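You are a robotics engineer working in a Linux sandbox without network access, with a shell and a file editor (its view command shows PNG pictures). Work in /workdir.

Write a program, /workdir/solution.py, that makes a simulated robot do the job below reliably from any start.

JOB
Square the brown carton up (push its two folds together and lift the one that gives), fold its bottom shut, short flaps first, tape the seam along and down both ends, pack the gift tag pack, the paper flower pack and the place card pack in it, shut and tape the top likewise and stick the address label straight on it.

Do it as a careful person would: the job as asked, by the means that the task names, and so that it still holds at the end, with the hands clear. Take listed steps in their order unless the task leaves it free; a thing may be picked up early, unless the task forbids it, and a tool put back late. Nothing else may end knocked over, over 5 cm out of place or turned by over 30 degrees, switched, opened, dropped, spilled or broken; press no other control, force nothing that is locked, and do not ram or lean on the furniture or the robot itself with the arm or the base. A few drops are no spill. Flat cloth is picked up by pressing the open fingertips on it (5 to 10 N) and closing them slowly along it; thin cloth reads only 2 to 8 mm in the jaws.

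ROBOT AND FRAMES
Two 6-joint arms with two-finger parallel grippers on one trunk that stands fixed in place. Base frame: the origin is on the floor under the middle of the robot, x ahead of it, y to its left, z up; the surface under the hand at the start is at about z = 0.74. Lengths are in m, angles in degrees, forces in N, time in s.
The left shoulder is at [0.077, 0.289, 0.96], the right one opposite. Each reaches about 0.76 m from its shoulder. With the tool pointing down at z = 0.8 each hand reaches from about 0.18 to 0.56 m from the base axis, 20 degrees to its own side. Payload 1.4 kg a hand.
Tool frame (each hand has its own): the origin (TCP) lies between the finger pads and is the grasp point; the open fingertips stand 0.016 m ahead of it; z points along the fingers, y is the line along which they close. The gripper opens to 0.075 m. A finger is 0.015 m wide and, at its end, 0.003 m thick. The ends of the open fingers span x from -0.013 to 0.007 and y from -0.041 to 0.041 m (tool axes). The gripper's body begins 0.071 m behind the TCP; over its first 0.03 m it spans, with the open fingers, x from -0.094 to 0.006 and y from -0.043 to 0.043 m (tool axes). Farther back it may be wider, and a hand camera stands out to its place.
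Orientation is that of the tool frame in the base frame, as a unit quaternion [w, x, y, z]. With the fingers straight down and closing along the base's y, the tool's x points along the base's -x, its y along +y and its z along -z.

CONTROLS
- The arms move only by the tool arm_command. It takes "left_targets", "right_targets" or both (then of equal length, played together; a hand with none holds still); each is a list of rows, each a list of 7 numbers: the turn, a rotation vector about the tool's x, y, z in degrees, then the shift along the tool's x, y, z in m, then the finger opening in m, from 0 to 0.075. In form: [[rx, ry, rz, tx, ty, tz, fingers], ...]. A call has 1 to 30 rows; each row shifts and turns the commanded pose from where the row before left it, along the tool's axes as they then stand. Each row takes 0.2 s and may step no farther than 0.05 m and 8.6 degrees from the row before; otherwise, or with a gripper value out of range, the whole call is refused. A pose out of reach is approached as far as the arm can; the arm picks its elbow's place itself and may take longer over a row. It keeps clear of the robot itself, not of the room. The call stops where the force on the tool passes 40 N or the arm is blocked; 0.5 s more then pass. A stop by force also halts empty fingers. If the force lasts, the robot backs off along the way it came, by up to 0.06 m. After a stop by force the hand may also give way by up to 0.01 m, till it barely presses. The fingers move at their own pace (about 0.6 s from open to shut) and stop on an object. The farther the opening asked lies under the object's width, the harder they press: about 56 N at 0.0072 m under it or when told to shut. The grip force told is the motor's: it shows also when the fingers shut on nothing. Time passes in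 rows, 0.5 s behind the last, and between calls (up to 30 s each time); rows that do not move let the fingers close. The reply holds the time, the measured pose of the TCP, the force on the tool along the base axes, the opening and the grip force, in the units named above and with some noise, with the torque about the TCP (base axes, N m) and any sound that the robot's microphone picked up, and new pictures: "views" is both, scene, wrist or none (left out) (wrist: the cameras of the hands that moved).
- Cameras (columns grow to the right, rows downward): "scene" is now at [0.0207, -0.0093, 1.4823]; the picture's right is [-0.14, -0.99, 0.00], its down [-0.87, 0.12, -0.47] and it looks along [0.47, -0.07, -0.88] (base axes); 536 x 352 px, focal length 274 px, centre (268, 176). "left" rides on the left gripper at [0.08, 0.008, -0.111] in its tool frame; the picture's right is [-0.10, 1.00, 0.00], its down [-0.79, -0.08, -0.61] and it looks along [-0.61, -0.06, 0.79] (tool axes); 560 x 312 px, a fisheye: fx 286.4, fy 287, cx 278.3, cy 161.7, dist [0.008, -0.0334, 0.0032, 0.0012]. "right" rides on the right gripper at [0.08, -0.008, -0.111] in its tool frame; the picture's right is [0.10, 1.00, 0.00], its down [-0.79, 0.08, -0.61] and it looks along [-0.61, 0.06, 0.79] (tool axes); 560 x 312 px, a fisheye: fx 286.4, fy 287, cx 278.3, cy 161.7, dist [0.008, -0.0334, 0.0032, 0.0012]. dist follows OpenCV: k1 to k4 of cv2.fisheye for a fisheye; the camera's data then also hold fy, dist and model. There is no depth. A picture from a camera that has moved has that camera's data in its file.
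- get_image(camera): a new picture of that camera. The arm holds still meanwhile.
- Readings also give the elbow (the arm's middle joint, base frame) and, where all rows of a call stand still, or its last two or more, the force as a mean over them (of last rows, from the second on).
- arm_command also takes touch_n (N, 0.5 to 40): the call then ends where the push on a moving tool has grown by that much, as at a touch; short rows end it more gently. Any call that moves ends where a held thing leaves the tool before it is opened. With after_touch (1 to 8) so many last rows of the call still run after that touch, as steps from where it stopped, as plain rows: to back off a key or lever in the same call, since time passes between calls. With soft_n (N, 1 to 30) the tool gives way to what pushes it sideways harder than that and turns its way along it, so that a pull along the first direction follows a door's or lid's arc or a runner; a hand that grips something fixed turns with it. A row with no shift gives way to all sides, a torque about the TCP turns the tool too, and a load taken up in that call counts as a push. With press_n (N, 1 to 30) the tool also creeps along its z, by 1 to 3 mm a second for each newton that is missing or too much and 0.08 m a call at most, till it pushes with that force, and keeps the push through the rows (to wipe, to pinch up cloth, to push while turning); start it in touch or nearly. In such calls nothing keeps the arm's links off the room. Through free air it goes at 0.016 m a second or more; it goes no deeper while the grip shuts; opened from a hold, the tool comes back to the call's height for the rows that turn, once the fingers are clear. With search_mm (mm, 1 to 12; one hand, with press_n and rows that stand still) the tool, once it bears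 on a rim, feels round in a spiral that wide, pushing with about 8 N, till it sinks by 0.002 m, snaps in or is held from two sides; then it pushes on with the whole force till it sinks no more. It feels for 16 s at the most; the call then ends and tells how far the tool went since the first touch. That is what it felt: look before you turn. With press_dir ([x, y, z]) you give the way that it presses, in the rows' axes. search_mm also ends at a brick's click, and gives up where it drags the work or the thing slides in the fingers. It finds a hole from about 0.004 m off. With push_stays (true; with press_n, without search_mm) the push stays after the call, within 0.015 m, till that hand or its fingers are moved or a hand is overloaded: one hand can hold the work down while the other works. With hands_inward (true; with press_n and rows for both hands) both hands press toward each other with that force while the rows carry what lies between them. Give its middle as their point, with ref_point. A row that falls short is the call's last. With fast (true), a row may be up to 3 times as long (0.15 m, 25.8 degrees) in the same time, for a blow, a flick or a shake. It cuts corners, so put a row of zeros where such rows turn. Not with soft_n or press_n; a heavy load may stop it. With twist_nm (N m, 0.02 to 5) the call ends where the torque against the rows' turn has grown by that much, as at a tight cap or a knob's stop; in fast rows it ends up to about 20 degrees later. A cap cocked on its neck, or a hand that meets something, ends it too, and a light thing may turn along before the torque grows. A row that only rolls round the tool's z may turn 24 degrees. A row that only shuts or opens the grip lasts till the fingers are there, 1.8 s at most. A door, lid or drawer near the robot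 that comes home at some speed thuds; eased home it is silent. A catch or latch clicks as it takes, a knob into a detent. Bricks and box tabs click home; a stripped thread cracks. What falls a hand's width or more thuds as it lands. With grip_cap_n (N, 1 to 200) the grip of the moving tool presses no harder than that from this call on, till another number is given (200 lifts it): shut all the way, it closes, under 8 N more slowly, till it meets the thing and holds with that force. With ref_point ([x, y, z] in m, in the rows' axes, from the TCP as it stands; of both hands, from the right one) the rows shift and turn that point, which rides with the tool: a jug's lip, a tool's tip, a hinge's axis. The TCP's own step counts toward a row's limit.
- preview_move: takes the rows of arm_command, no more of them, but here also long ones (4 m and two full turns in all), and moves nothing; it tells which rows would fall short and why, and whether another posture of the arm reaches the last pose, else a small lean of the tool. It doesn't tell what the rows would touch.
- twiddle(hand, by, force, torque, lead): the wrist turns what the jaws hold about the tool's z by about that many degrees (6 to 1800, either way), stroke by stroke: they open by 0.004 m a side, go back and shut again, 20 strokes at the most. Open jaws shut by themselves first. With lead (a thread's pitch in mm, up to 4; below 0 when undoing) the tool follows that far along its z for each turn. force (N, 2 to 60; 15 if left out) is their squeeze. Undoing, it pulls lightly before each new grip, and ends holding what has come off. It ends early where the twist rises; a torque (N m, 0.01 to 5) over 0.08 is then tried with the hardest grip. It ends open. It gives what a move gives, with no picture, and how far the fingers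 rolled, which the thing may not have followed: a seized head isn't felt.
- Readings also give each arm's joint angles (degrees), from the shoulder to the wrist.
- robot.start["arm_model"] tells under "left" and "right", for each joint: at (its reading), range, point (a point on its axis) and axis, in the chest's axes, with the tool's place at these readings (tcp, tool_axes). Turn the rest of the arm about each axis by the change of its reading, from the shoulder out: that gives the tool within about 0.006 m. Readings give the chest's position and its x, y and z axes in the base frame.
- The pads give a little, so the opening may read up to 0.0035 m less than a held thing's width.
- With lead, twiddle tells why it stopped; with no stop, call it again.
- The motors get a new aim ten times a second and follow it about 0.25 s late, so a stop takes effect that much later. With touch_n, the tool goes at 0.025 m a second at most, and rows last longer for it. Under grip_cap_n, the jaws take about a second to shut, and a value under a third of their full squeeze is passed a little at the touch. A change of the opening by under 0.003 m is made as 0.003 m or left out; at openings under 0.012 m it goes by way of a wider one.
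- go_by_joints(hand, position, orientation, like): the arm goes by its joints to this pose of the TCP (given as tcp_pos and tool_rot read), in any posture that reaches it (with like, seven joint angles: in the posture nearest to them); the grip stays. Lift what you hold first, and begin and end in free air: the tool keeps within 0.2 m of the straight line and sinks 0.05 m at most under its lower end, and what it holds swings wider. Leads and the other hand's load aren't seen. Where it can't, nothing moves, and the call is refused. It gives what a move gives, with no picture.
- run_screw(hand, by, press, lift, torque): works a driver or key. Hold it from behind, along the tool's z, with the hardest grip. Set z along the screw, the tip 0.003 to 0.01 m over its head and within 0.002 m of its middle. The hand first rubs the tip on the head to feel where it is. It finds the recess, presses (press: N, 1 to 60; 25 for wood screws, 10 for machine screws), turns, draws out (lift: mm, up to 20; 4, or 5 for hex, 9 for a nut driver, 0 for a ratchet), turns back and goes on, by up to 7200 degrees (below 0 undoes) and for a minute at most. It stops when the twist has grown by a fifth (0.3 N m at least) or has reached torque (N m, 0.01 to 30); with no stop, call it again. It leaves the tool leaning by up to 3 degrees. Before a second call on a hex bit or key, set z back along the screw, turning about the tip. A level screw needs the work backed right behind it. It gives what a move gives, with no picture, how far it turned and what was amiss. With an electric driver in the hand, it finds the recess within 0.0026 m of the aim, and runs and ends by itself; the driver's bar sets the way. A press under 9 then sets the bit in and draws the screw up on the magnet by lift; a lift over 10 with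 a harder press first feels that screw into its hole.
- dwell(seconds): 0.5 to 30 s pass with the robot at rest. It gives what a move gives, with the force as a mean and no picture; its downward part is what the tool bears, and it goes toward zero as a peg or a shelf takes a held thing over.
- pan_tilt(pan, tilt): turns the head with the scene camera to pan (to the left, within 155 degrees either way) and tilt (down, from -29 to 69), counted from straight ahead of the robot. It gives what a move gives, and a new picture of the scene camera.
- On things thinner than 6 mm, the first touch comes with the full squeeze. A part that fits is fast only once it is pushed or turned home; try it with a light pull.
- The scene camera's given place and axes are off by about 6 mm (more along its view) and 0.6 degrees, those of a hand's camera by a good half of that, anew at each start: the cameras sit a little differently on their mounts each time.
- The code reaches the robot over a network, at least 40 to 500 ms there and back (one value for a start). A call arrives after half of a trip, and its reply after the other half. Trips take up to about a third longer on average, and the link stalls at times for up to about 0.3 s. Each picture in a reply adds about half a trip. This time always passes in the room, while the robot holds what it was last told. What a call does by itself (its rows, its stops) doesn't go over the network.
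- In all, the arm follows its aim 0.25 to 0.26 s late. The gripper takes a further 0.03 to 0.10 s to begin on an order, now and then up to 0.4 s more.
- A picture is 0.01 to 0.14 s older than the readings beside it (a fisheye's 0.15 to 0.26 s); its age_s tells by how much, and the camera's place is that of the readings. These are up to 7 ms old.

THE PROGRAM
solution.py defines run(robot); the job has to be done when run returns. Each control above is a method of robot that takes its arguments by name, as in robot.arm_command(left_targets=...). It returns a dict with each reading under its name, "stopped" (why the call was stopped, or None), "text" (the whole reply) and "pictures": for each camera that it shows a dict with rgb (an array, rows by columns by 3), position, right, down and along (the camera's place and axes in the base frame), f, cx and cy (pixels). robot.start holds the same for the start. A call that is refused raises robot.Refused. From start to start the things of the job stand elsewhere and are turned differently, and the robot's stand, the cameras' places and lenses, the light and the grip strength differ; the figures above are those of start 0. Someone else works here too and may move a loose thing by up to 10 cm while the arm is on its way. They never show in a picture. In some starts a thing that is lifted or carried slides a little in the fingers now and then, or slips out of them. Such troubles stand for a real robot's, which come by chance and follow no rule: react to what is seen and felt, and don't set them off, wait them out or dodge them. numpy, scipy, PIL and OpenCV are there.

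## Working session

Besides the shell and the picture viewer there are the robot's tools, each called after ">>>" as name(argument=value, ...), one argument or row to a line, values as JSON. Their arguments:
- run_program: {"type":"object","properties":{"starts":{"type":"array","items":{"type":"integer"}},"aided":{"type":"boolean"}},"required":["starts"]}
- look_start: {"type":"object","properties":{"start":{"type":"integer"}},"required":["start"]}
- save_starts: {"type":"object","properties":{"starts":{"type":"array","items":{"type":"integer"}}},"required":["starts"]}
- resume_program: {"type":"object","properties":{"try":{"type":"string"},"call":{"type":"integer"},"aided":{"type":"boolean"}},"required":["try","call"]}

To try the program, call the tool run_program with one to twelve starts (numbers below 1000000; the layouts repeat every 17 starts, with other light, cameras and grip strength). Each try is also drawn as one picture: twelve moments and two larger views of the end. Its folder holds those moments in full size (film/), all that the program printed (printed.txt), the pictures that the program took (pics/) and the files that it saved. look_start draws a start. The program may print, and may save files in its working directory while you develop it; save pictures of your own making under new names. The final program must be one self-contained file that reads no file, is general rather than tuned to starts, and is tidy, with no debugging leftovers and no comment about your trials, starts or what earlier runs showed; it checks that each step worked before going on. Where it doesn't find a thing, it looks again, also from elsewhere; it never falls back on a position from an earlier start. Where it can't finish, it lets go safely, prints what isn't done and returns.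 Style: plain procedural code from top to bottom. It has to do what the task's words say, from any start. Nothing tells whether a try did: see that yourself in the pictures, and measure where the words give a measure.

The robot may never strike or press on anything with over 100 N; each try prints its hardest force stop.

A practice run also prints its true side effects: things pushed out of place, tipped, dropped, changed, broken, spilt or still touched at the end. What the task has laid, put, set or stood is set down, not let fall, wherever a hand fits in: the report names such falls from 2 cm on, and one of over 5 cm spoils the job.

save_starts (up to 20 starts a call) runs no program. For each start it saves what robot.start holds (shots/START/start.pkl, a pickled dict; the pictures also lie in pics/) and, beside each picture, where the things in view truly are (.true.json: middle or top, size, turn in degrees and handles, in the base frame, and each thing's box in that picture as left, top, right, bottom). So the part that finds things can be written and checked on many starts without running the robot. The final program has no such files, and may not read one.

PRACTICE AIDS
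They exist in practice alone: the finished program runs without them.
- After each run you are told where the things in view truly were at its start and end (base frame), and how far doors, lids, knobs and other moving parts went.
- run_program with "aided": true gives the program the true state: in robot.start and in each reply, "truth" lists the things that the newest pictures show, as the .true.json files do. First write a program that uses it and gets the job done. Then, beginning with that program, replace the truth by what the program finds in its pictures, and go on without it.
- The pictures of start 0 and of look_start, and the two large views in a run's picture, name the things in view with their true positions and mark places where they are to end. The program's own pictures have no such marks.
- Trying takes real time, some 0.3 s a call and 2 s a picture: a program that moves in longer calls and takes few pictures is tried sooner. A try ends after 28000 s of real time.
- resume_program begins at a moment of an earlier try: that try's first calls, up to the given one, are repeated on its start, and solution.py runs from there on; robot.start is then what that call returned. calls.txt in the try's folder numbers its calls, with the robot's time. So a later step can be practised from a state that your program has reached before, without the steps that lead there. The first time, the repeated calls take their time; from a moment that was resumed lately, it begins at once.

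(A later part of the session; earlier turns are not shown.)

View /workdir/pics/a.png

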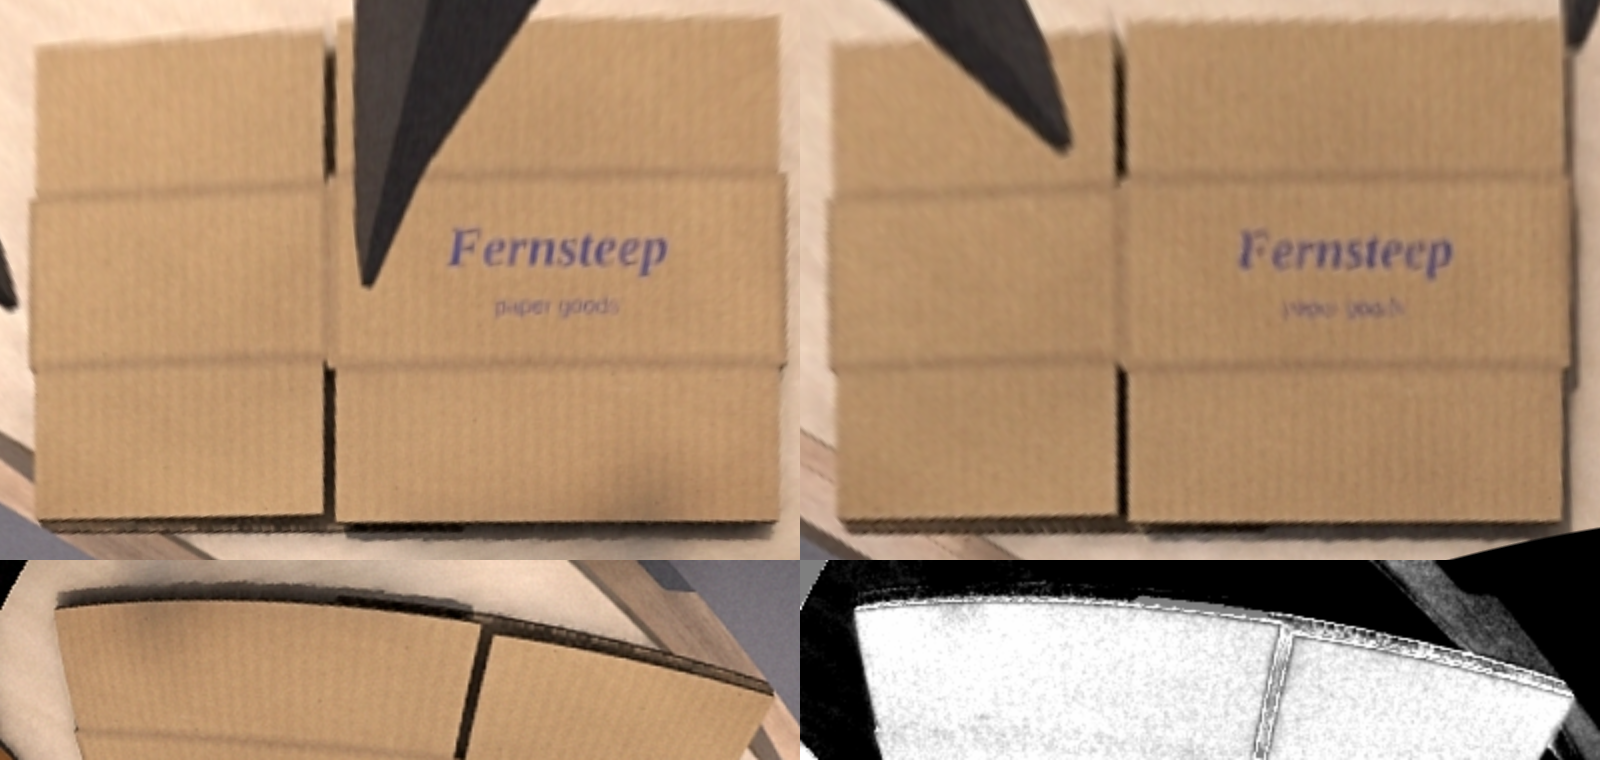

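```bash
cd /workdir; ls; wc -l src/* dev/*.py
```

```text
__pycache__
dev
pics
runs
shots
solution.py
src
start0
   127 src/a_arm.py
    90 src/b_plan.py
   132 src/c_move.py
   177 src/d_see.py
    47 dev/c1.py
    42 dev/cam.py
     8 dev/dq.py
    27 dev/dv.py
    29 dev/e1.py
    11 dev/e2.py
    16 dev/e3.py
    25 dev/e4.py
    12 dev/e5.py
    32 dev/e6.py
    41 dev/e7.py
    29 dev/f1.py
    14 dev/f2.py
    24 dev/f3.py
    21 dev/f4.py
    99 dev/geo.py
   515 dev/job.py
   151 dev/kin.py
    29 dev/lay.py
    59 dev/lib0.py
    20 dev/mont.py
   179 dev/mot.py
    49 dev/off.py
     7 dev/p1.py
    19 dev/p2.py
    23 dev/p3.py
    34 dev/p4.py
    22 dev/p5.py
    47 dev/proxy.py
    12 dev/q1.py
    35 dev/q2.py
    37 dev/q3.py
   107 dev/q4.py
    48 dev/s1.py
    18 dev/s2.py
    17 dev/s3.py
    35 dev/s4.py
    20 dev/s5.py
    23 dev/sph.py
     6 dev/sv.py
    24 dev/t1.py
    27 dev/t2.py
    26 dev/t3.py
    24 dev/t4.py
    27 dev/t5.py
    33 dev/v.py
     1 dev/y_dev.py
    61 dev/z_dev.py
  2738 total
```

```bash
cd /workdir; cat src/a_arm.py src/b_plan.py
```

```text
"""Squares a carton up, tapes its bottom, packs it, tapes its top and labels it."""
import math

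import cv2
import numpy as np
from scipy.optimize import least_squares
from scipy.spatial.transform import Rotation

X, Y, Z = np.eye(3)
NOTHING = np.zeros(3)
HANDS = ('left', 'right')
SIDE = {'left': 1.0, 'right': -1.0}
OTHER = {'left': 'right', 'right': 'left'}
TABLE = 0.74

S = {}      # the robot, its last reply, what it was last told and what is known of its errors
ROOM = {}   # name: the boxes (middle, axes, half sizes) that stand for a thing when moves are planned


class Trouble(Exception):
    """A step did not work."""


# ---------------------------------------------------------------- geometry

def vec(*v):
    return np.array(v, float)


def unit(v):
    return np.asarray(v, float) / np.linalg.norm(v)


def turn(v):
    """The matrix of a rotation vector in degrees."""
    return Rotation.from_rotvec(np.radians(v)).as_matrix()


def rot(axis, deg):
    return turn(np.multiply.outer(deg, axis))


def rotvec(R):
    return np.degrees(Rotation.from_matrix(R).as_rotvec())


def frame(z, x):
    z = unit(z)
    x = unit(x - z * (x @ z))
    return np.column_stack([x, np.cross(z, x), z])


def sin(deg):
    return math.sin(math.radians(deg))


def cos(deg):
    return math.cos(math.radians(deg))


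def wrap(deg, period=360):
    return (deg + period / 2) % period - period / 2


def flat(p, z=0.0):
    return vec(p[0], p[1], z)


DOWN = frame(-Z, -X)


# ---------------------------------------------------------------- the arms

JOINT_LOW = vec(-140, -80, 22, -86, 6, -116)
JOINT_HIGH = vec(165, 110, 172, 85, 174, 116)
JOINT_STIFFNESS = vec(320, 350, 280, 12, 12, 12)
WRIST = vec(0.044, 0, 0.1665)


def links(h, q):
    """Origin and axes of the upper arm, the forearm, the wrist and the tool, for one set of joint angles or many."""
    s, q = SIDE[h], np.asarray(q, float).T
    swing = rot(Z, -s * q[0])
    shoulder = vec(0.06, 0.3 * s, 0.96) + swing @ vec(0.02, 0, 0)
    upper = swing @ rot(Y, q[1])
    elbow = shoulder + upper @ vec(0, 0, 0.264)
    fore = upper @ rot(Y, q[2])
    bent = fore @ rot(Y, q[3])
    wrist = elbow + fore @ vec(-0.06, 0, 0.245) + bent @ vec(0, 0, 0.074)
    R = bent @ rot(X, -s * (q[4] - 90)) @ rot(Z, -s * q[5])
    return (shoulder, upper), (elbow, fore), (wrist, bent), (wrist + R @ WRIST, R)


def fk(h, q):
    return links(h, q)[3]


def ik(h, p, R):
    s = SIDE[h]
    w = p - R @ WRIST - (0.06, 0.3 * s, 0.96)
    swing = math.atan2(w[1], w[0])
    c, n = math.cos(swing), math.sin(swing)
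    x, _, z = R.T @ np.array([[c, -n, 0], [n, c, 0], [0, 0, 1]])
    pitch = (math.atan2(z[0], z[2]) + 1) % (2 * math.pi) - 1
    side = math.asin(max(-1, min(1, -z[1])))
    cp, sp, cs, ss = math.cos(pitch), math.sin(pitch), math.cos(side), math.sin(side)
    roll = math.atan2(x @ (sp * ss, cs, cp * ss), x @ (cp, 0, -sp))
    u, v = math.hypot(w[0], w[1]) - 0.02 - 0.074 * sp, w[2] - 0.074 * cp
    a, b, d = 0.264, math.hypot(0.245, 0.06), math.hypot(u, v)
    bend = math.acos(max(-1, min(1, (d * d - a * a - b * b) / (2 * a * b))))
    q2 = math.atan2(u, v) - math.atan2(b * math.sin(bend), a + b * math.cos(bend))
    q3 = bend + math.atan2(0.06, 0.245) - max(0.0, d - a - b) * 10
    return np.degrees([-s * swing, q2, q3, pitch - q2 - q3, math.pi / 2 - s * side, -s * roll])


def leeway(q):
    """By how many degrees the joints stay inside their ranges."""
    return min((q - JOINT_LOW).min(), (JOINT_HIGH - q).min())


def joint_torques(h, q, loads):
    """What the joints must give for the hand to exert these forces at these points."""
    (shoulder, upper), (elbow, fore), (wrist, bent), (_, R) = links(h, q)
    s, across = SIDE[h], upper[:, 1]
    axes = np.array([-s * Z, across, across, across, -s * bent[:, 0], -s * R[:, 2]])
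    points = np.array([vec(0.06, 0.3 * s, 0), shoulder, elbow, wrist - 0.074 * bent[:, 2], wrist, wrist])
    return sum(((axes * np.cross(at - points, f)).sum(1) for f, at in loads), np.zeros(6))


# ---------------------------------------------------------------- keeping clear

ARM_BALLS = (np.array([(0, 0, z, 0.045) for z in np.linspace(0, 0.264, 6)]),
             np.array([(-0.06, 0, z, 0.036) for z in np.linspace(0, 0.245, 7)] + [(-0.02, 0, 0, 0.072), (-0.06, 0, 0.245, 0.048)]),
             np.array([(-0.04, 0, 0, 0.035), (-0.085, 0, 0, 0.035)]))
FINGER_BALLS = np.array([(-0.001, 0.002, 0.01, 0.007), (-0.008, 0.004, -0.005, 0.012), (-0.014, 0.005, -0.025, 0.018),
                         (-0.012, 0.008, -0.05, 0.018), (-0.045, 0.008, -0.045, 0.018), (-0.08, 0.008, -0.06, 0.016)])
HAND_BALLS = np.array([(x, y, -0.081, 0.019) for x in (-0.08, -0.045, -0.01) for y in (-0.028, 0, 0.028)]
                      + [(-0.045, 0, z, 0.03) for z in (-0.115, -0.14, -0.17)]
                      + [(0.03, 0, -0.122, 0.008), (0.055, 0, -0.122, 0.008), (0.088, 0, -0.121, 0.027)])
ROBOT_PLATE = (vec(-0.1, 0, 0.85), np.eye(3), vec(0.25, 0.41, 0.05))
ROBOT_MAST = (vec(-0.05, 0, 1.2), np.eye(3), vec(0.08, 0.08, 0.35))


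def balls(h, q, opening=None, load=True):
    """Middles and radii of the balls that stand for an arm and what it holds; the upper arm's come first."""
    finger = FINGER_BALLS + (0, (S['grip'][h] if opening is None else opening) / 2, 0, 0)
    groups = ARM_BALLS + (np.vstack([HAND_BALLS, finger, finger * (1, -1, 1, 1), S['load'][h][:None if load else 0]]),)
    middles = [o[..., None, :] + g[:, :3] @ np.swapaxes(A, -1, -2) for (o, A), g in zip(links(h, q), groups)]
    return np.concatenate(middles, -2), np.concatenate([g[:, 3] for g in groups])


def outside(points, box):
    middle, axes, half = box
    e = np.abs((points - middle) @ axes) - half
    return np.linalg.norm(np.maximum(e, 0), axis=-1) + np.minimum(e.max(-1), 0)


def room_gap(h, q, opening=None, but=()):
    """How far the arm stays from itself, the table and all things but those named."""
    middles, radii = balls(h, q, opening)
    own = np.linalg.norm(middles[..., 17:, None, :] - middles[..., None, :4, :], axis=-1).min(-1) - radii[17:] - 0.05
    middles, radii = middles[..., 3:, :], radii[3:]
    d = middles[..., 2] - TABLE
    for box in [b for name in ROOM if name not in but for b in ROOM[name]] + [ROBOT_PLATE, ROBOT_MAST]:
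        d = np.minimum(d, outside(middles, box))
    return np.minimum((d - radii).min(-1), own.min(-1))


def arm_gap(q):
    """How far the two arms stay from each other."""
    (a, ra), (b, rb) = (balls(h, q[h]) for h in HANDS)
    a, b = a[..., 6:, None, :], b[..., None, 6:, :]
    return (np.linalg.norm(a - b, axis=-1) - ra[6:, None] - rb[6:]).min((-1, -2))


def joint_rows(h, way):
    """Joint angles along a way, as far apart as one row may go."""
    p, R = fk(h, way)
    steps = np.maximum(np.linalg.norm(np.diff(p, axis=0), axis=1) / 0.046,
                       np.linalg.norm(rotvec(np.swapaxes(R[:-1], 1, 2) @ R[1:]), axis=1) / 7.9)
    along = np.concatenate([[0], np.cumsum(steps + 1e-9)])
    at = np.linspace(0, along[-1], math.ceil(along[-1]) + 1)
    return np.column_stack([np.interp(at, along, joint) for joint in way.T])


def lack(gaps, wanted):
    """By how much each point of a way lacks the wanted room; near its ends it needs no more than there."""
    grown = np.linspace(0, 0.2, gaps.shape[-1])
    return np.maximum(0, np.minimum(wanted, np.minimum(gaps[..., :1] + grown, gaps[..., -1:] + grown[::-1])) - gaps)


def free_way(h, q0, q1, other=None, but=()):
    """A short way between two sets of joint angles that keeps clear of the room and of the other arm, or None."""
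    t = np.linspace(0, 1, 28)
    waves = np.sin(np.outer(t, (1, 2, 3)) * math.pi)

    def judge(bends):
        ways = q0 + np.outer(t, q1 - q0) + waves @ bends
        ways = np.clip(ways, np.minimum(JOINT_LOW, np.minimum(q0, q1)), np.maximum(JOINT_HIGH, np.maximum(q0, q1)))
        every = ways.reshape(-1, 6)
        short = lack(room_gap(h, every, but=but).reshape(len(ways), -1), 0.035)
        if other is not None:
            short = np.maximum(short, lack(arm_gap({h: every, OTHER[h]: other}).reshape(len(ways), -1), 0.05))
        length = np.linalg.norm(np.diff(ways, axis=1) * (1.5, 1.5, 1.2, 1, 1, 0.8), axis=2).sum(1)
        cost = length + 1500 * short.sum(1) + 6000 * short.max(1)
        rank = np.argsort(cost)
        return cost[rank[0]], short[rank[0]].max(), ways[rank[0]], bends[rank[:8]]
    best = judge(np.zeros((1, 3, 6)))
    rng = np.random.default_rng(0)
    for width in (1.0, 1.5, 2.2):
        if best[1] > 0.012:
            middle, spread = np.zeros((3, 6)), np.outer((1, 0.5, 0.3), (12, 14, 18, 18, 14, 14)) * width
            for _ in range(9):
                found = judge(middle + spread * rng.normal(size=(50, 3, 6)))
                middle, spread = found[3].mean(0), 0.45 * spread + 0.55 * found[3].std(0)
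                best = min(best, found, key=lambda f: f[0])
    return joint_rows(h, best[2]) if best[1] <= 0.024 else None
```

```bash
cd /workdir; cat src/c_move.py src/d_see.py
```

```text
# ---------------------------------------------------------------- moving

def call(control, **arguments):
    S['reply'] = {**S['reply'], **getattr(S['robot'], control)(**arguments)}
    return S['reply']


def read_joints(h, reply=None):
    reply = reply or S['reply']
    w, x, y, z = reply[h + '_tool_rot']
    return ik(h, vec(*reply[h + '_tcp_pos']), Rotation.from_quat([x, y, z, w]).as_matrix())


def true_joints(h, reply=None):
    return read_joints(h, reply) + S['zero'][h]


def pose(h):
    """Where the tool is."""
    return fk(h, true_joints(h))


def gap(h):
    return S['reply'][h + '_finger_gap']


def heard(reply):
    return [w.strip() for line in reply['text'].split('\n') if line.startswith('heard:') for w in line[6:].split(',')]


def play(ways, grips=None, hold=0, **options):
    """Sends joint angles as rows, the same number for each hand. Returns why the robot stopped early, or None."""
    rows = {}
    for h, way in ways.items():
        S['grip'][h] = (grips or {}).get(h, S['grip'][h])
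        p, R = fk(h, np.vstack([S['told'][h], way, *[way[-1:]] * hold]))
        back = np.swapaxes(R[:-1], 1, 2)
        rows[h] = np.column_stack([rotvec(back @ R[1:]), np.einsum('nij,nj->ni', back, np.diff(p, axis=0)),
                                   np.full(len(back), S['grip'][h])])
    count = len(rows[h])
    for first in range(0, count, 30):
        reply = call('arm_command', **{h + '_targets': rows[h][first:first + 30].tolist() for h in ways}, **options)
        S['sounds'] += heard(reply)
        if reply['stopped'] or 'out of reach' in reply['text']:
            for h in ways:
                S['told'][h] = read_joints(h)
                S['aim'][h] = (*pose(h), [])
            return reply['stopped'] or 'out of reach'
    for h, way in ways.items():
        S['told'][h] = way[-1]
    return None


def order_for(h, p, R, loads):
    """The joint angles to ask for, so that the tool stands at p and R and exerts the loads (force, point in its own axes)."""
    q = ik(h, p, R)
    bend = joint_torques(h, q, [(f, p + R @ at) for f, at in loads]) / JOINT_STIFFNESS
    return np.clip(q + np.degrees(bend) - S['zero'][h], JOINT_LOW - 1, JOINT_HIGH + 1)


def go(step=0.03, grip=None, hold=0, **ways):
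    """Moves the hands in straight lines through their lists of (p, R, loads)."""
    orders = {h: [] for h in ways}
    for k in range(max(len(way) for way in ways.values())):
        ends = {h: (S['aim'][h], way[min(k, len(way) - 1)]) for h, way in ways.items()}
        count = max(1, math.ceil(max(np.linalg.norm(b[0] - a[0]) for a, b in ends.values()) / step - 1e-6))
        while True:
            part = {}
            for h, (a, b) in ends.items():
                v = rotvec(a[1].T @ b[1])
                part[h] = [order_for(h, a[0] + (b[0] - a[0]) * t, a[1] @ turn(v * t),
                                     [(f * (1 - t), at) for f, at in a[2]] + [(f * t, at) for f, at in b[2]])
                           for t in np.arange(1, count + 1) / count]
            poses = [fk(h, [(orders[h] or [S['told'][h]])[-1]] + part[h]) for h in ways]
            worst = max(max(np.linalg.norm(np.diff(p, axis=0), axis=1).max() / 0.048,
                            np.linalg.norm(rotvec(np.swapaxes(R[:-1], 1, 2) @ R[1:]), axis=1).max() / 8.3) for p, R in poses)
            if worst <= 1:
                break
            if count > 80:
                raise Trouble('a move is out of reach')
            count = max(count + 1, math.ceil(count * worst))
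        for h in ways:
            orders[h] += part[h]
            S['aim'][h] = ends[h][1]
    return play({h: np.array(orders[h]) for h in ways}, None if grip is None else dict.fromkeys(ways, grip), hold)


def fingers(h, opening, hold=2):
    return play({h: S['told'][h][None]}, {h: opening}, hold)


def travel(grip=None, but=(), **goals):
    """Takes the hands through free air to their (p, R, loads), together where they can."""
    for _ in range(3):
        now = {h: S['told'][h] + S['zero'][h] for h in HANDS}
        end = {h: order_for(h, *goal) + S['zero'][h] for h, goal in goals.items()}
        plans = []
        if len(goals) == 2:
            ways = {h: free_way(h, now[h], end[h], but=but) for h in HANDS}
            if all(way is not None for way in ways.values()):
                count = max(len(way) for way in ways.values())
                ways = {h: way[np.minimum(np.arange(count), len(way) - 1)] for h, way in ways.items()}
                if lack(arm_gap(ways), 0.05).max() < 0.012:
                    plans = [ways]
        for order in (list(goals), list(goals)[::-1]):
            if not plans:
                stands = dict(now)
                for h in order:
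                    plans.append({h: free_way(h, now[h], end[h], stands[OTHER[h]], but)})
                    stands[h] = end[h]
                if any(way is None for ways in plans for way in ways.values()):
                    plans = []
        if not plans:
            raise Trouble('no free way for the hand')
        for ways in plans:
            stopped = play({h: way[1:] - S['zero'][h] for h, way in ways.items()}, None if grip is None else dict.fromkeys(ways, grip))
            if stopped:
                break
            S['aim'].update({h: goals[h] for h in ways})
        if not stopped or 'left the tool' in stopped:
            return stopped
    raise Trouble('the hand is blocked on its way: ' + stopped)


def begin(robot):
    S.update(robot=robot, reply=robot.start, sounds=[], zero={h: np.zeros(6) for h in HANDS}, load={h: np.zeros((0, 4)) for h in HANDS})
    S.update(table={}, mount={camera: np.zeros(6) for camera in ('scene',) + HANDS})
    S['told'] = {h: read_joints(h) for h in HANDS}
    S['aim'] = {h: (*pose(h), []) for h in HANDS}
    S['grip'] = {h: min(gap(h), 0.075) for h in HANDS}


# ---------------------------------------------------------------- seeing

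def project(pic, points):
    """The pixels of points of the base frame."""
    c = (points - pic['at']) @ pic['axes']
    if pic.get('model') != 'fisheye':
        return (pic['cx'], pic['cy']) + pic['f'] * c[..., :2] / np.maximum(c[..., 2:], 1e-3)
    r = np.linalg.norm(c[..., :2], axis=-1, keepdims=True) + 1e-12
    angle = np.minimum(np.arctan2(r, c[..., 2:]), 1.45)
    bent = angle * np.polyval([*pic['dist'][::-1], 1], angle ** 2)
    return (pic['cx'], pic['cy']) + (pic['f'], pic['fy']) * c[..., :2] * bent / r


def rays(pic, pixels):
    """The directions in the base frame that these pixels look in."""
    c = (np.asarray(pixels, float) - (pic['cx'], pic['cy'])) / (pic['f'], pic.get('fy', pic['f']))
    if pic.get('model') == 'fisheye':
        angle = r = np.linalg.norm(c, axis=-1, keepdims=True) + 1e-12
        for _ in range(8):
            angle = r / np.polyval([*pic['dist'][::-1], 1], np.minimum(angle, 1.45) ** 2)
        c = c / r * np.tan(np.minimum(angle, 1.45))
    return np.concatenate([c, np.ones_like(c[..., :1])], -1) @ pic['axes'].T


def on_plane(pic, pixels, z):
    d = rays(pic, pixels)
    return pic['at'] + d * (z - pic['at'][2]) / np.minimum(d[..., 2:], -1e-3)


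def sample(image, pixels):
    """The image at these pixels; 0 outside it."""
    pixels = np.asarray(pixels, np.float32)
    grid = pixels.reshape(-1, pixels.shape[-2], 2)
    return cv2.remap(image, grid, None, cv2.INTER_LINEAR, borderMode=cv2.BORDER_CONSTANT).reshape(pixels.shape[:-1] + image.shape[2:])


def camera_pose(pic, zero, mount):
    """Where a camera truly is, given the errors of its arm's joints and of its mount (degrees, mm)."""
    at, axes = vec(*pic['position']), frame(pic['along'], vec(*pic['right']))
    at, axes = at + axes @ mount[3:] / 1000, axes @ turn(mount[:3])
    if pic['camera'] in HANDS:
        h = pic['camera']
        (p0, R0), (p1, R1) = fk(h, pic['joints'][h]), fk(h, pic['joints'][h] + zero[h])
        at, axes = p1 + R1 @ R0.T @ (at - p0), R1 @ R0.T @ axes
    return {'at': at, 'axes': axes}


def develop(camera, reply):
    """A reply's picture with its camera's true pose, its colours as against the table's, and where the robot hides the room."""
    pic = dict(reply['pictures'][camera], camera=camera, joints={h: read_joints(h, reply) for h in HANDS}, maps={})
    pic.update(camera_pose(pic, S['zero'], S['mount'][camera]))
    r, g, b = np.moveaxis(np.log(pic['rgb'].astype(np.float32) + 8), -1, 0)
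    colours = np.dstack([r - b, g - (r + b) / 2, (r + g + b) / 3])
    free = np.ones(r.shape, np.uint8)
    for h in set(HANDS) - {camera}:
        middles, radii = balls(h, pic['joints'][h] + S['zero'][h], load=False)
        depths = (middles - pic['at']) @ pic['axes'][:, 2]
        for pixel, radius, depth in zip(project(pic, middles), radii, depths):
            if depth > 0.06:
                cv2.circle(free, np.clip(pixel, -2000, 2000).astype(int).tolist(), int(pic['f'] * radius / depth), 0, -1)
    if camera not in S['table']:
        spots = np.stack(np.meshgrid(np.arange(0.36, 0.6, 0.008), np.arange(-0.62, 0.36, 0.008), [TABLE]), -1).reshape(-1, 3)
        pixels = project(pic, spots)
        seen = sample(colours, pixels)[sample(free.astype(np.float32), pixels) > 0.99]
        S['table'][camera] = np.median(seen[seen[:, 2] >= np.percentile(seen[:, 2], 55)], 0)
    pic['warm'], pic['green'], pic['light'] = np.moveaxis(colours - S['table'][camera], -1, 0)
    pic['free'] = free
    return pic


def look(camera):
    return develop(camera, call('get_image', camera=camera))


def colour_map(pic, colour):
    """Per pixel: 1 where it has that colour, -1 where it has not, 0 where that cannot be told."""
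    if colour not in pic['maps']:
        warm, green, light = pic['warm'], pic['green'], pic['light']
        score = {'brown': lambda: np.minimum((warm - 0.15) / 0.12, (green + 0.09) / 0.04),
                 }[colour]()
        known = np.clip((light + 2.0) / 0.4, 0, 1) * pic['free']
        pic['maps'][colour] = (np.clip(score, -1, 1) * known).astype(np.float32)
    return pic['maps'][colour]


def block(middle, axes, size):
    """The corners of a box as a prism: those of its base, then those of its top."""
    return middle + (np.array([(x, y, z) for z in (-1, 1) for x, y in ((-1, -1), (1, -1), (1, 1), (-1, 1))]) * size / 2) @ axes.T


def rim_edges(pic, corners):
    """Those edges of a prism that form its outline in a picture, as pairs of corner numbers."""
    n = len(corners) // 2
    i, j = np.arange(n), (np.arange(n) + 1) % n
    a, b, c = np.array([np.r_[i, 0, n], np.r_[j, 1, n + 1], np.r_[i + n, 2, n + 2]])
    normals = np.cross(corners[b] - corners[a], corners[c] - corners[a])
    faces = ((pic['at'] - corners[a]) * normals).sum(1) * ((corners[a] - corners.mean(0)) * normals).sum(1) > 0
    edges = np.column_stack([np.r_[i, i + n, j], np.r_[j, j + n, j + n]])
    return edges[np.r_[faces[:n] != faces[n], faces[:n] != faces[n + 1], faces[:n] != faces[j]]]


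def paint(pic, parts):
    """An image that holds, for each pixel, the number of the last of the parts (colour, corners) to cover it, from 1 on."""
    image = np.zeros(pic['free'].shape, np.uint8)
    t = np.linspace(0, 1, 5)[:, None, None]
    for number, (_, corners) in enumerate(parts, 1):
        ends = corners[rim_edges(pic, corners)]
        pixels = np.clip(project(pic, ends[:, 0] * t + ends[:, 1] * (1 - t)).reshape(-1, 2), -2000, 2000)
        if len(pixels):
            cv2.fillConvexPoly(image, cv2.convexHull(np.round(pixels * 8).astype(np.int32)), number, shift=3)
    return image


def outline(pic, parts, reach):
    """Points on the parts' outlines (as weights of their corners), the outward normals, and where the picture has the edge."""
    image = paint(pic, parts).astype(np.float32)
    corners = np.vstack([c for _, c in parts])
    kinds = np.array([None] + [colour for colour, _ in parts])
    offsets = np.arange(-reach - 3, reach + 4)
    found, first, count = [], 0, 0
    for colour, own in parts:
        for a, b in rim_edges(pic, own) + first if colour else ():
            n = min(40, int(np.linalg.norm(np.diff(project(pic, corners[[a, b]]), axis=0)) / 4))
            if n == 0:
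                continue
            weights = np.zeros((n, len(corners)))
            weights[:, b] = (np.arange(n) + 0.5) / n
            weights[:, a] = 1 - weights[:, b]
            points = weights @ corners
            pixels = project(pic, points)
            along = project(pic, points + 0.01 * (corners[b] - corners[a])) - pixels
            normals = along[:, ::-1] * (1, -1) / (np.linalg.norm(along, axis=1, keepdims=True) + 1e-9)
            normals *= np.sign(((pixels - project(pic, points + 0.01 * (own.mean(0) - points))) * normals).sum(1))[:, None]
            inner, outer = (kinds[np.round(sample(image, np.round(pixels + k * normals))).astype(int)] for k in (-1.0, 2.5))
            profile = sample(colour_map(pic, colour), pixels[:, None] + offsets[:, None] * normals[:, None])
            shown = (inner == colour) & (outer != colour) & (np.abs(profile[:, [reach, reach + 6]]).min(1) > 0.05)
            sums = np.cumsum(profile, 1)
            steps = (2 * sums[:, 3:-3] - sums[:, :-6] - sums[:, 6:]) / 3
            best = np.argmax(steps - 0.5 * (offsets[3:-3] / reach) ** 2, 1)
            rows = np.arange(n)
            window = profile[rows[:, None], best[:, None] + np.arange(1, 7)]
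            high, low = window[:, :2].max(1), window[:, 4:].min(1)
            shift = offsets[best] + 0.5 + np.clip((window - low[:, None]) / np.maximum(high - low, 0.5)[:, None], 0, 1).sum(1)
            good = (inner == colour) & (outer != colour) & (steps[rows, best] > 1.1)
            count += (shown | good).sum()
            found.append((weights[good], normals[good], (pixels + shift[:, None] * normals)[good]))
        first += len(own)
    return [np.vstack(f) for f in zip(*found or [(np.zeros((0, len(corners))), np.zeros((0, 2)), np.zeros((0, 2)))])] + [count]


def misses(pic, parts, edges):
    weights, normals, pixels = edges[:3]
    return ((project(pic, weights @ np.vstack([c for _, c in parts])) - pixels) * normals).sum(1)


def fit(pics, model, guess, spread, reaches=(12, 8, 5, 3, 3)):
    """Lays a model's outline on the pictures. Returns its numbers, the share of the outline that fits, and their uncertainty."""
    guess, spread = np.asarray(guess, float), np.asarray(spread, float)
    x = guess.copy()
    for reach in reaches:
        edges = [outline(pic, model(x), reach) for pic in pics]

        def residuals(numbers):
            parts = model(numbers)
            return np.concatenate([misses(pic, parts, e) for pic, e in zip(pics, edges)])
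        r = residuals(x)
        J = np.column_stack([residuals(x + d) - r for d in np.diag(spread) * 0.01]) * 100
        step = np.zeros(len(x))
        for _ in range(6):
            w = 0.25 / (1 + ((r + J @ step) / (reach / 4)) ** 2) ** 2 / (reach / 3) ** 2
            H = J.T @ (J * w[:, None]) + np.eye(len(x))
            step = -np.linalg.solve(H, J.T @ (w * r) + (x - guess) / spread)
        x = x + step * spread
    share = (np.abs(r + J @ step) < 1.2).sum() / max(20, sum(e[3] for e in edges))
    return x, share, np.sqrt(np.diag(np.linalg.inv(H))) * spread
```

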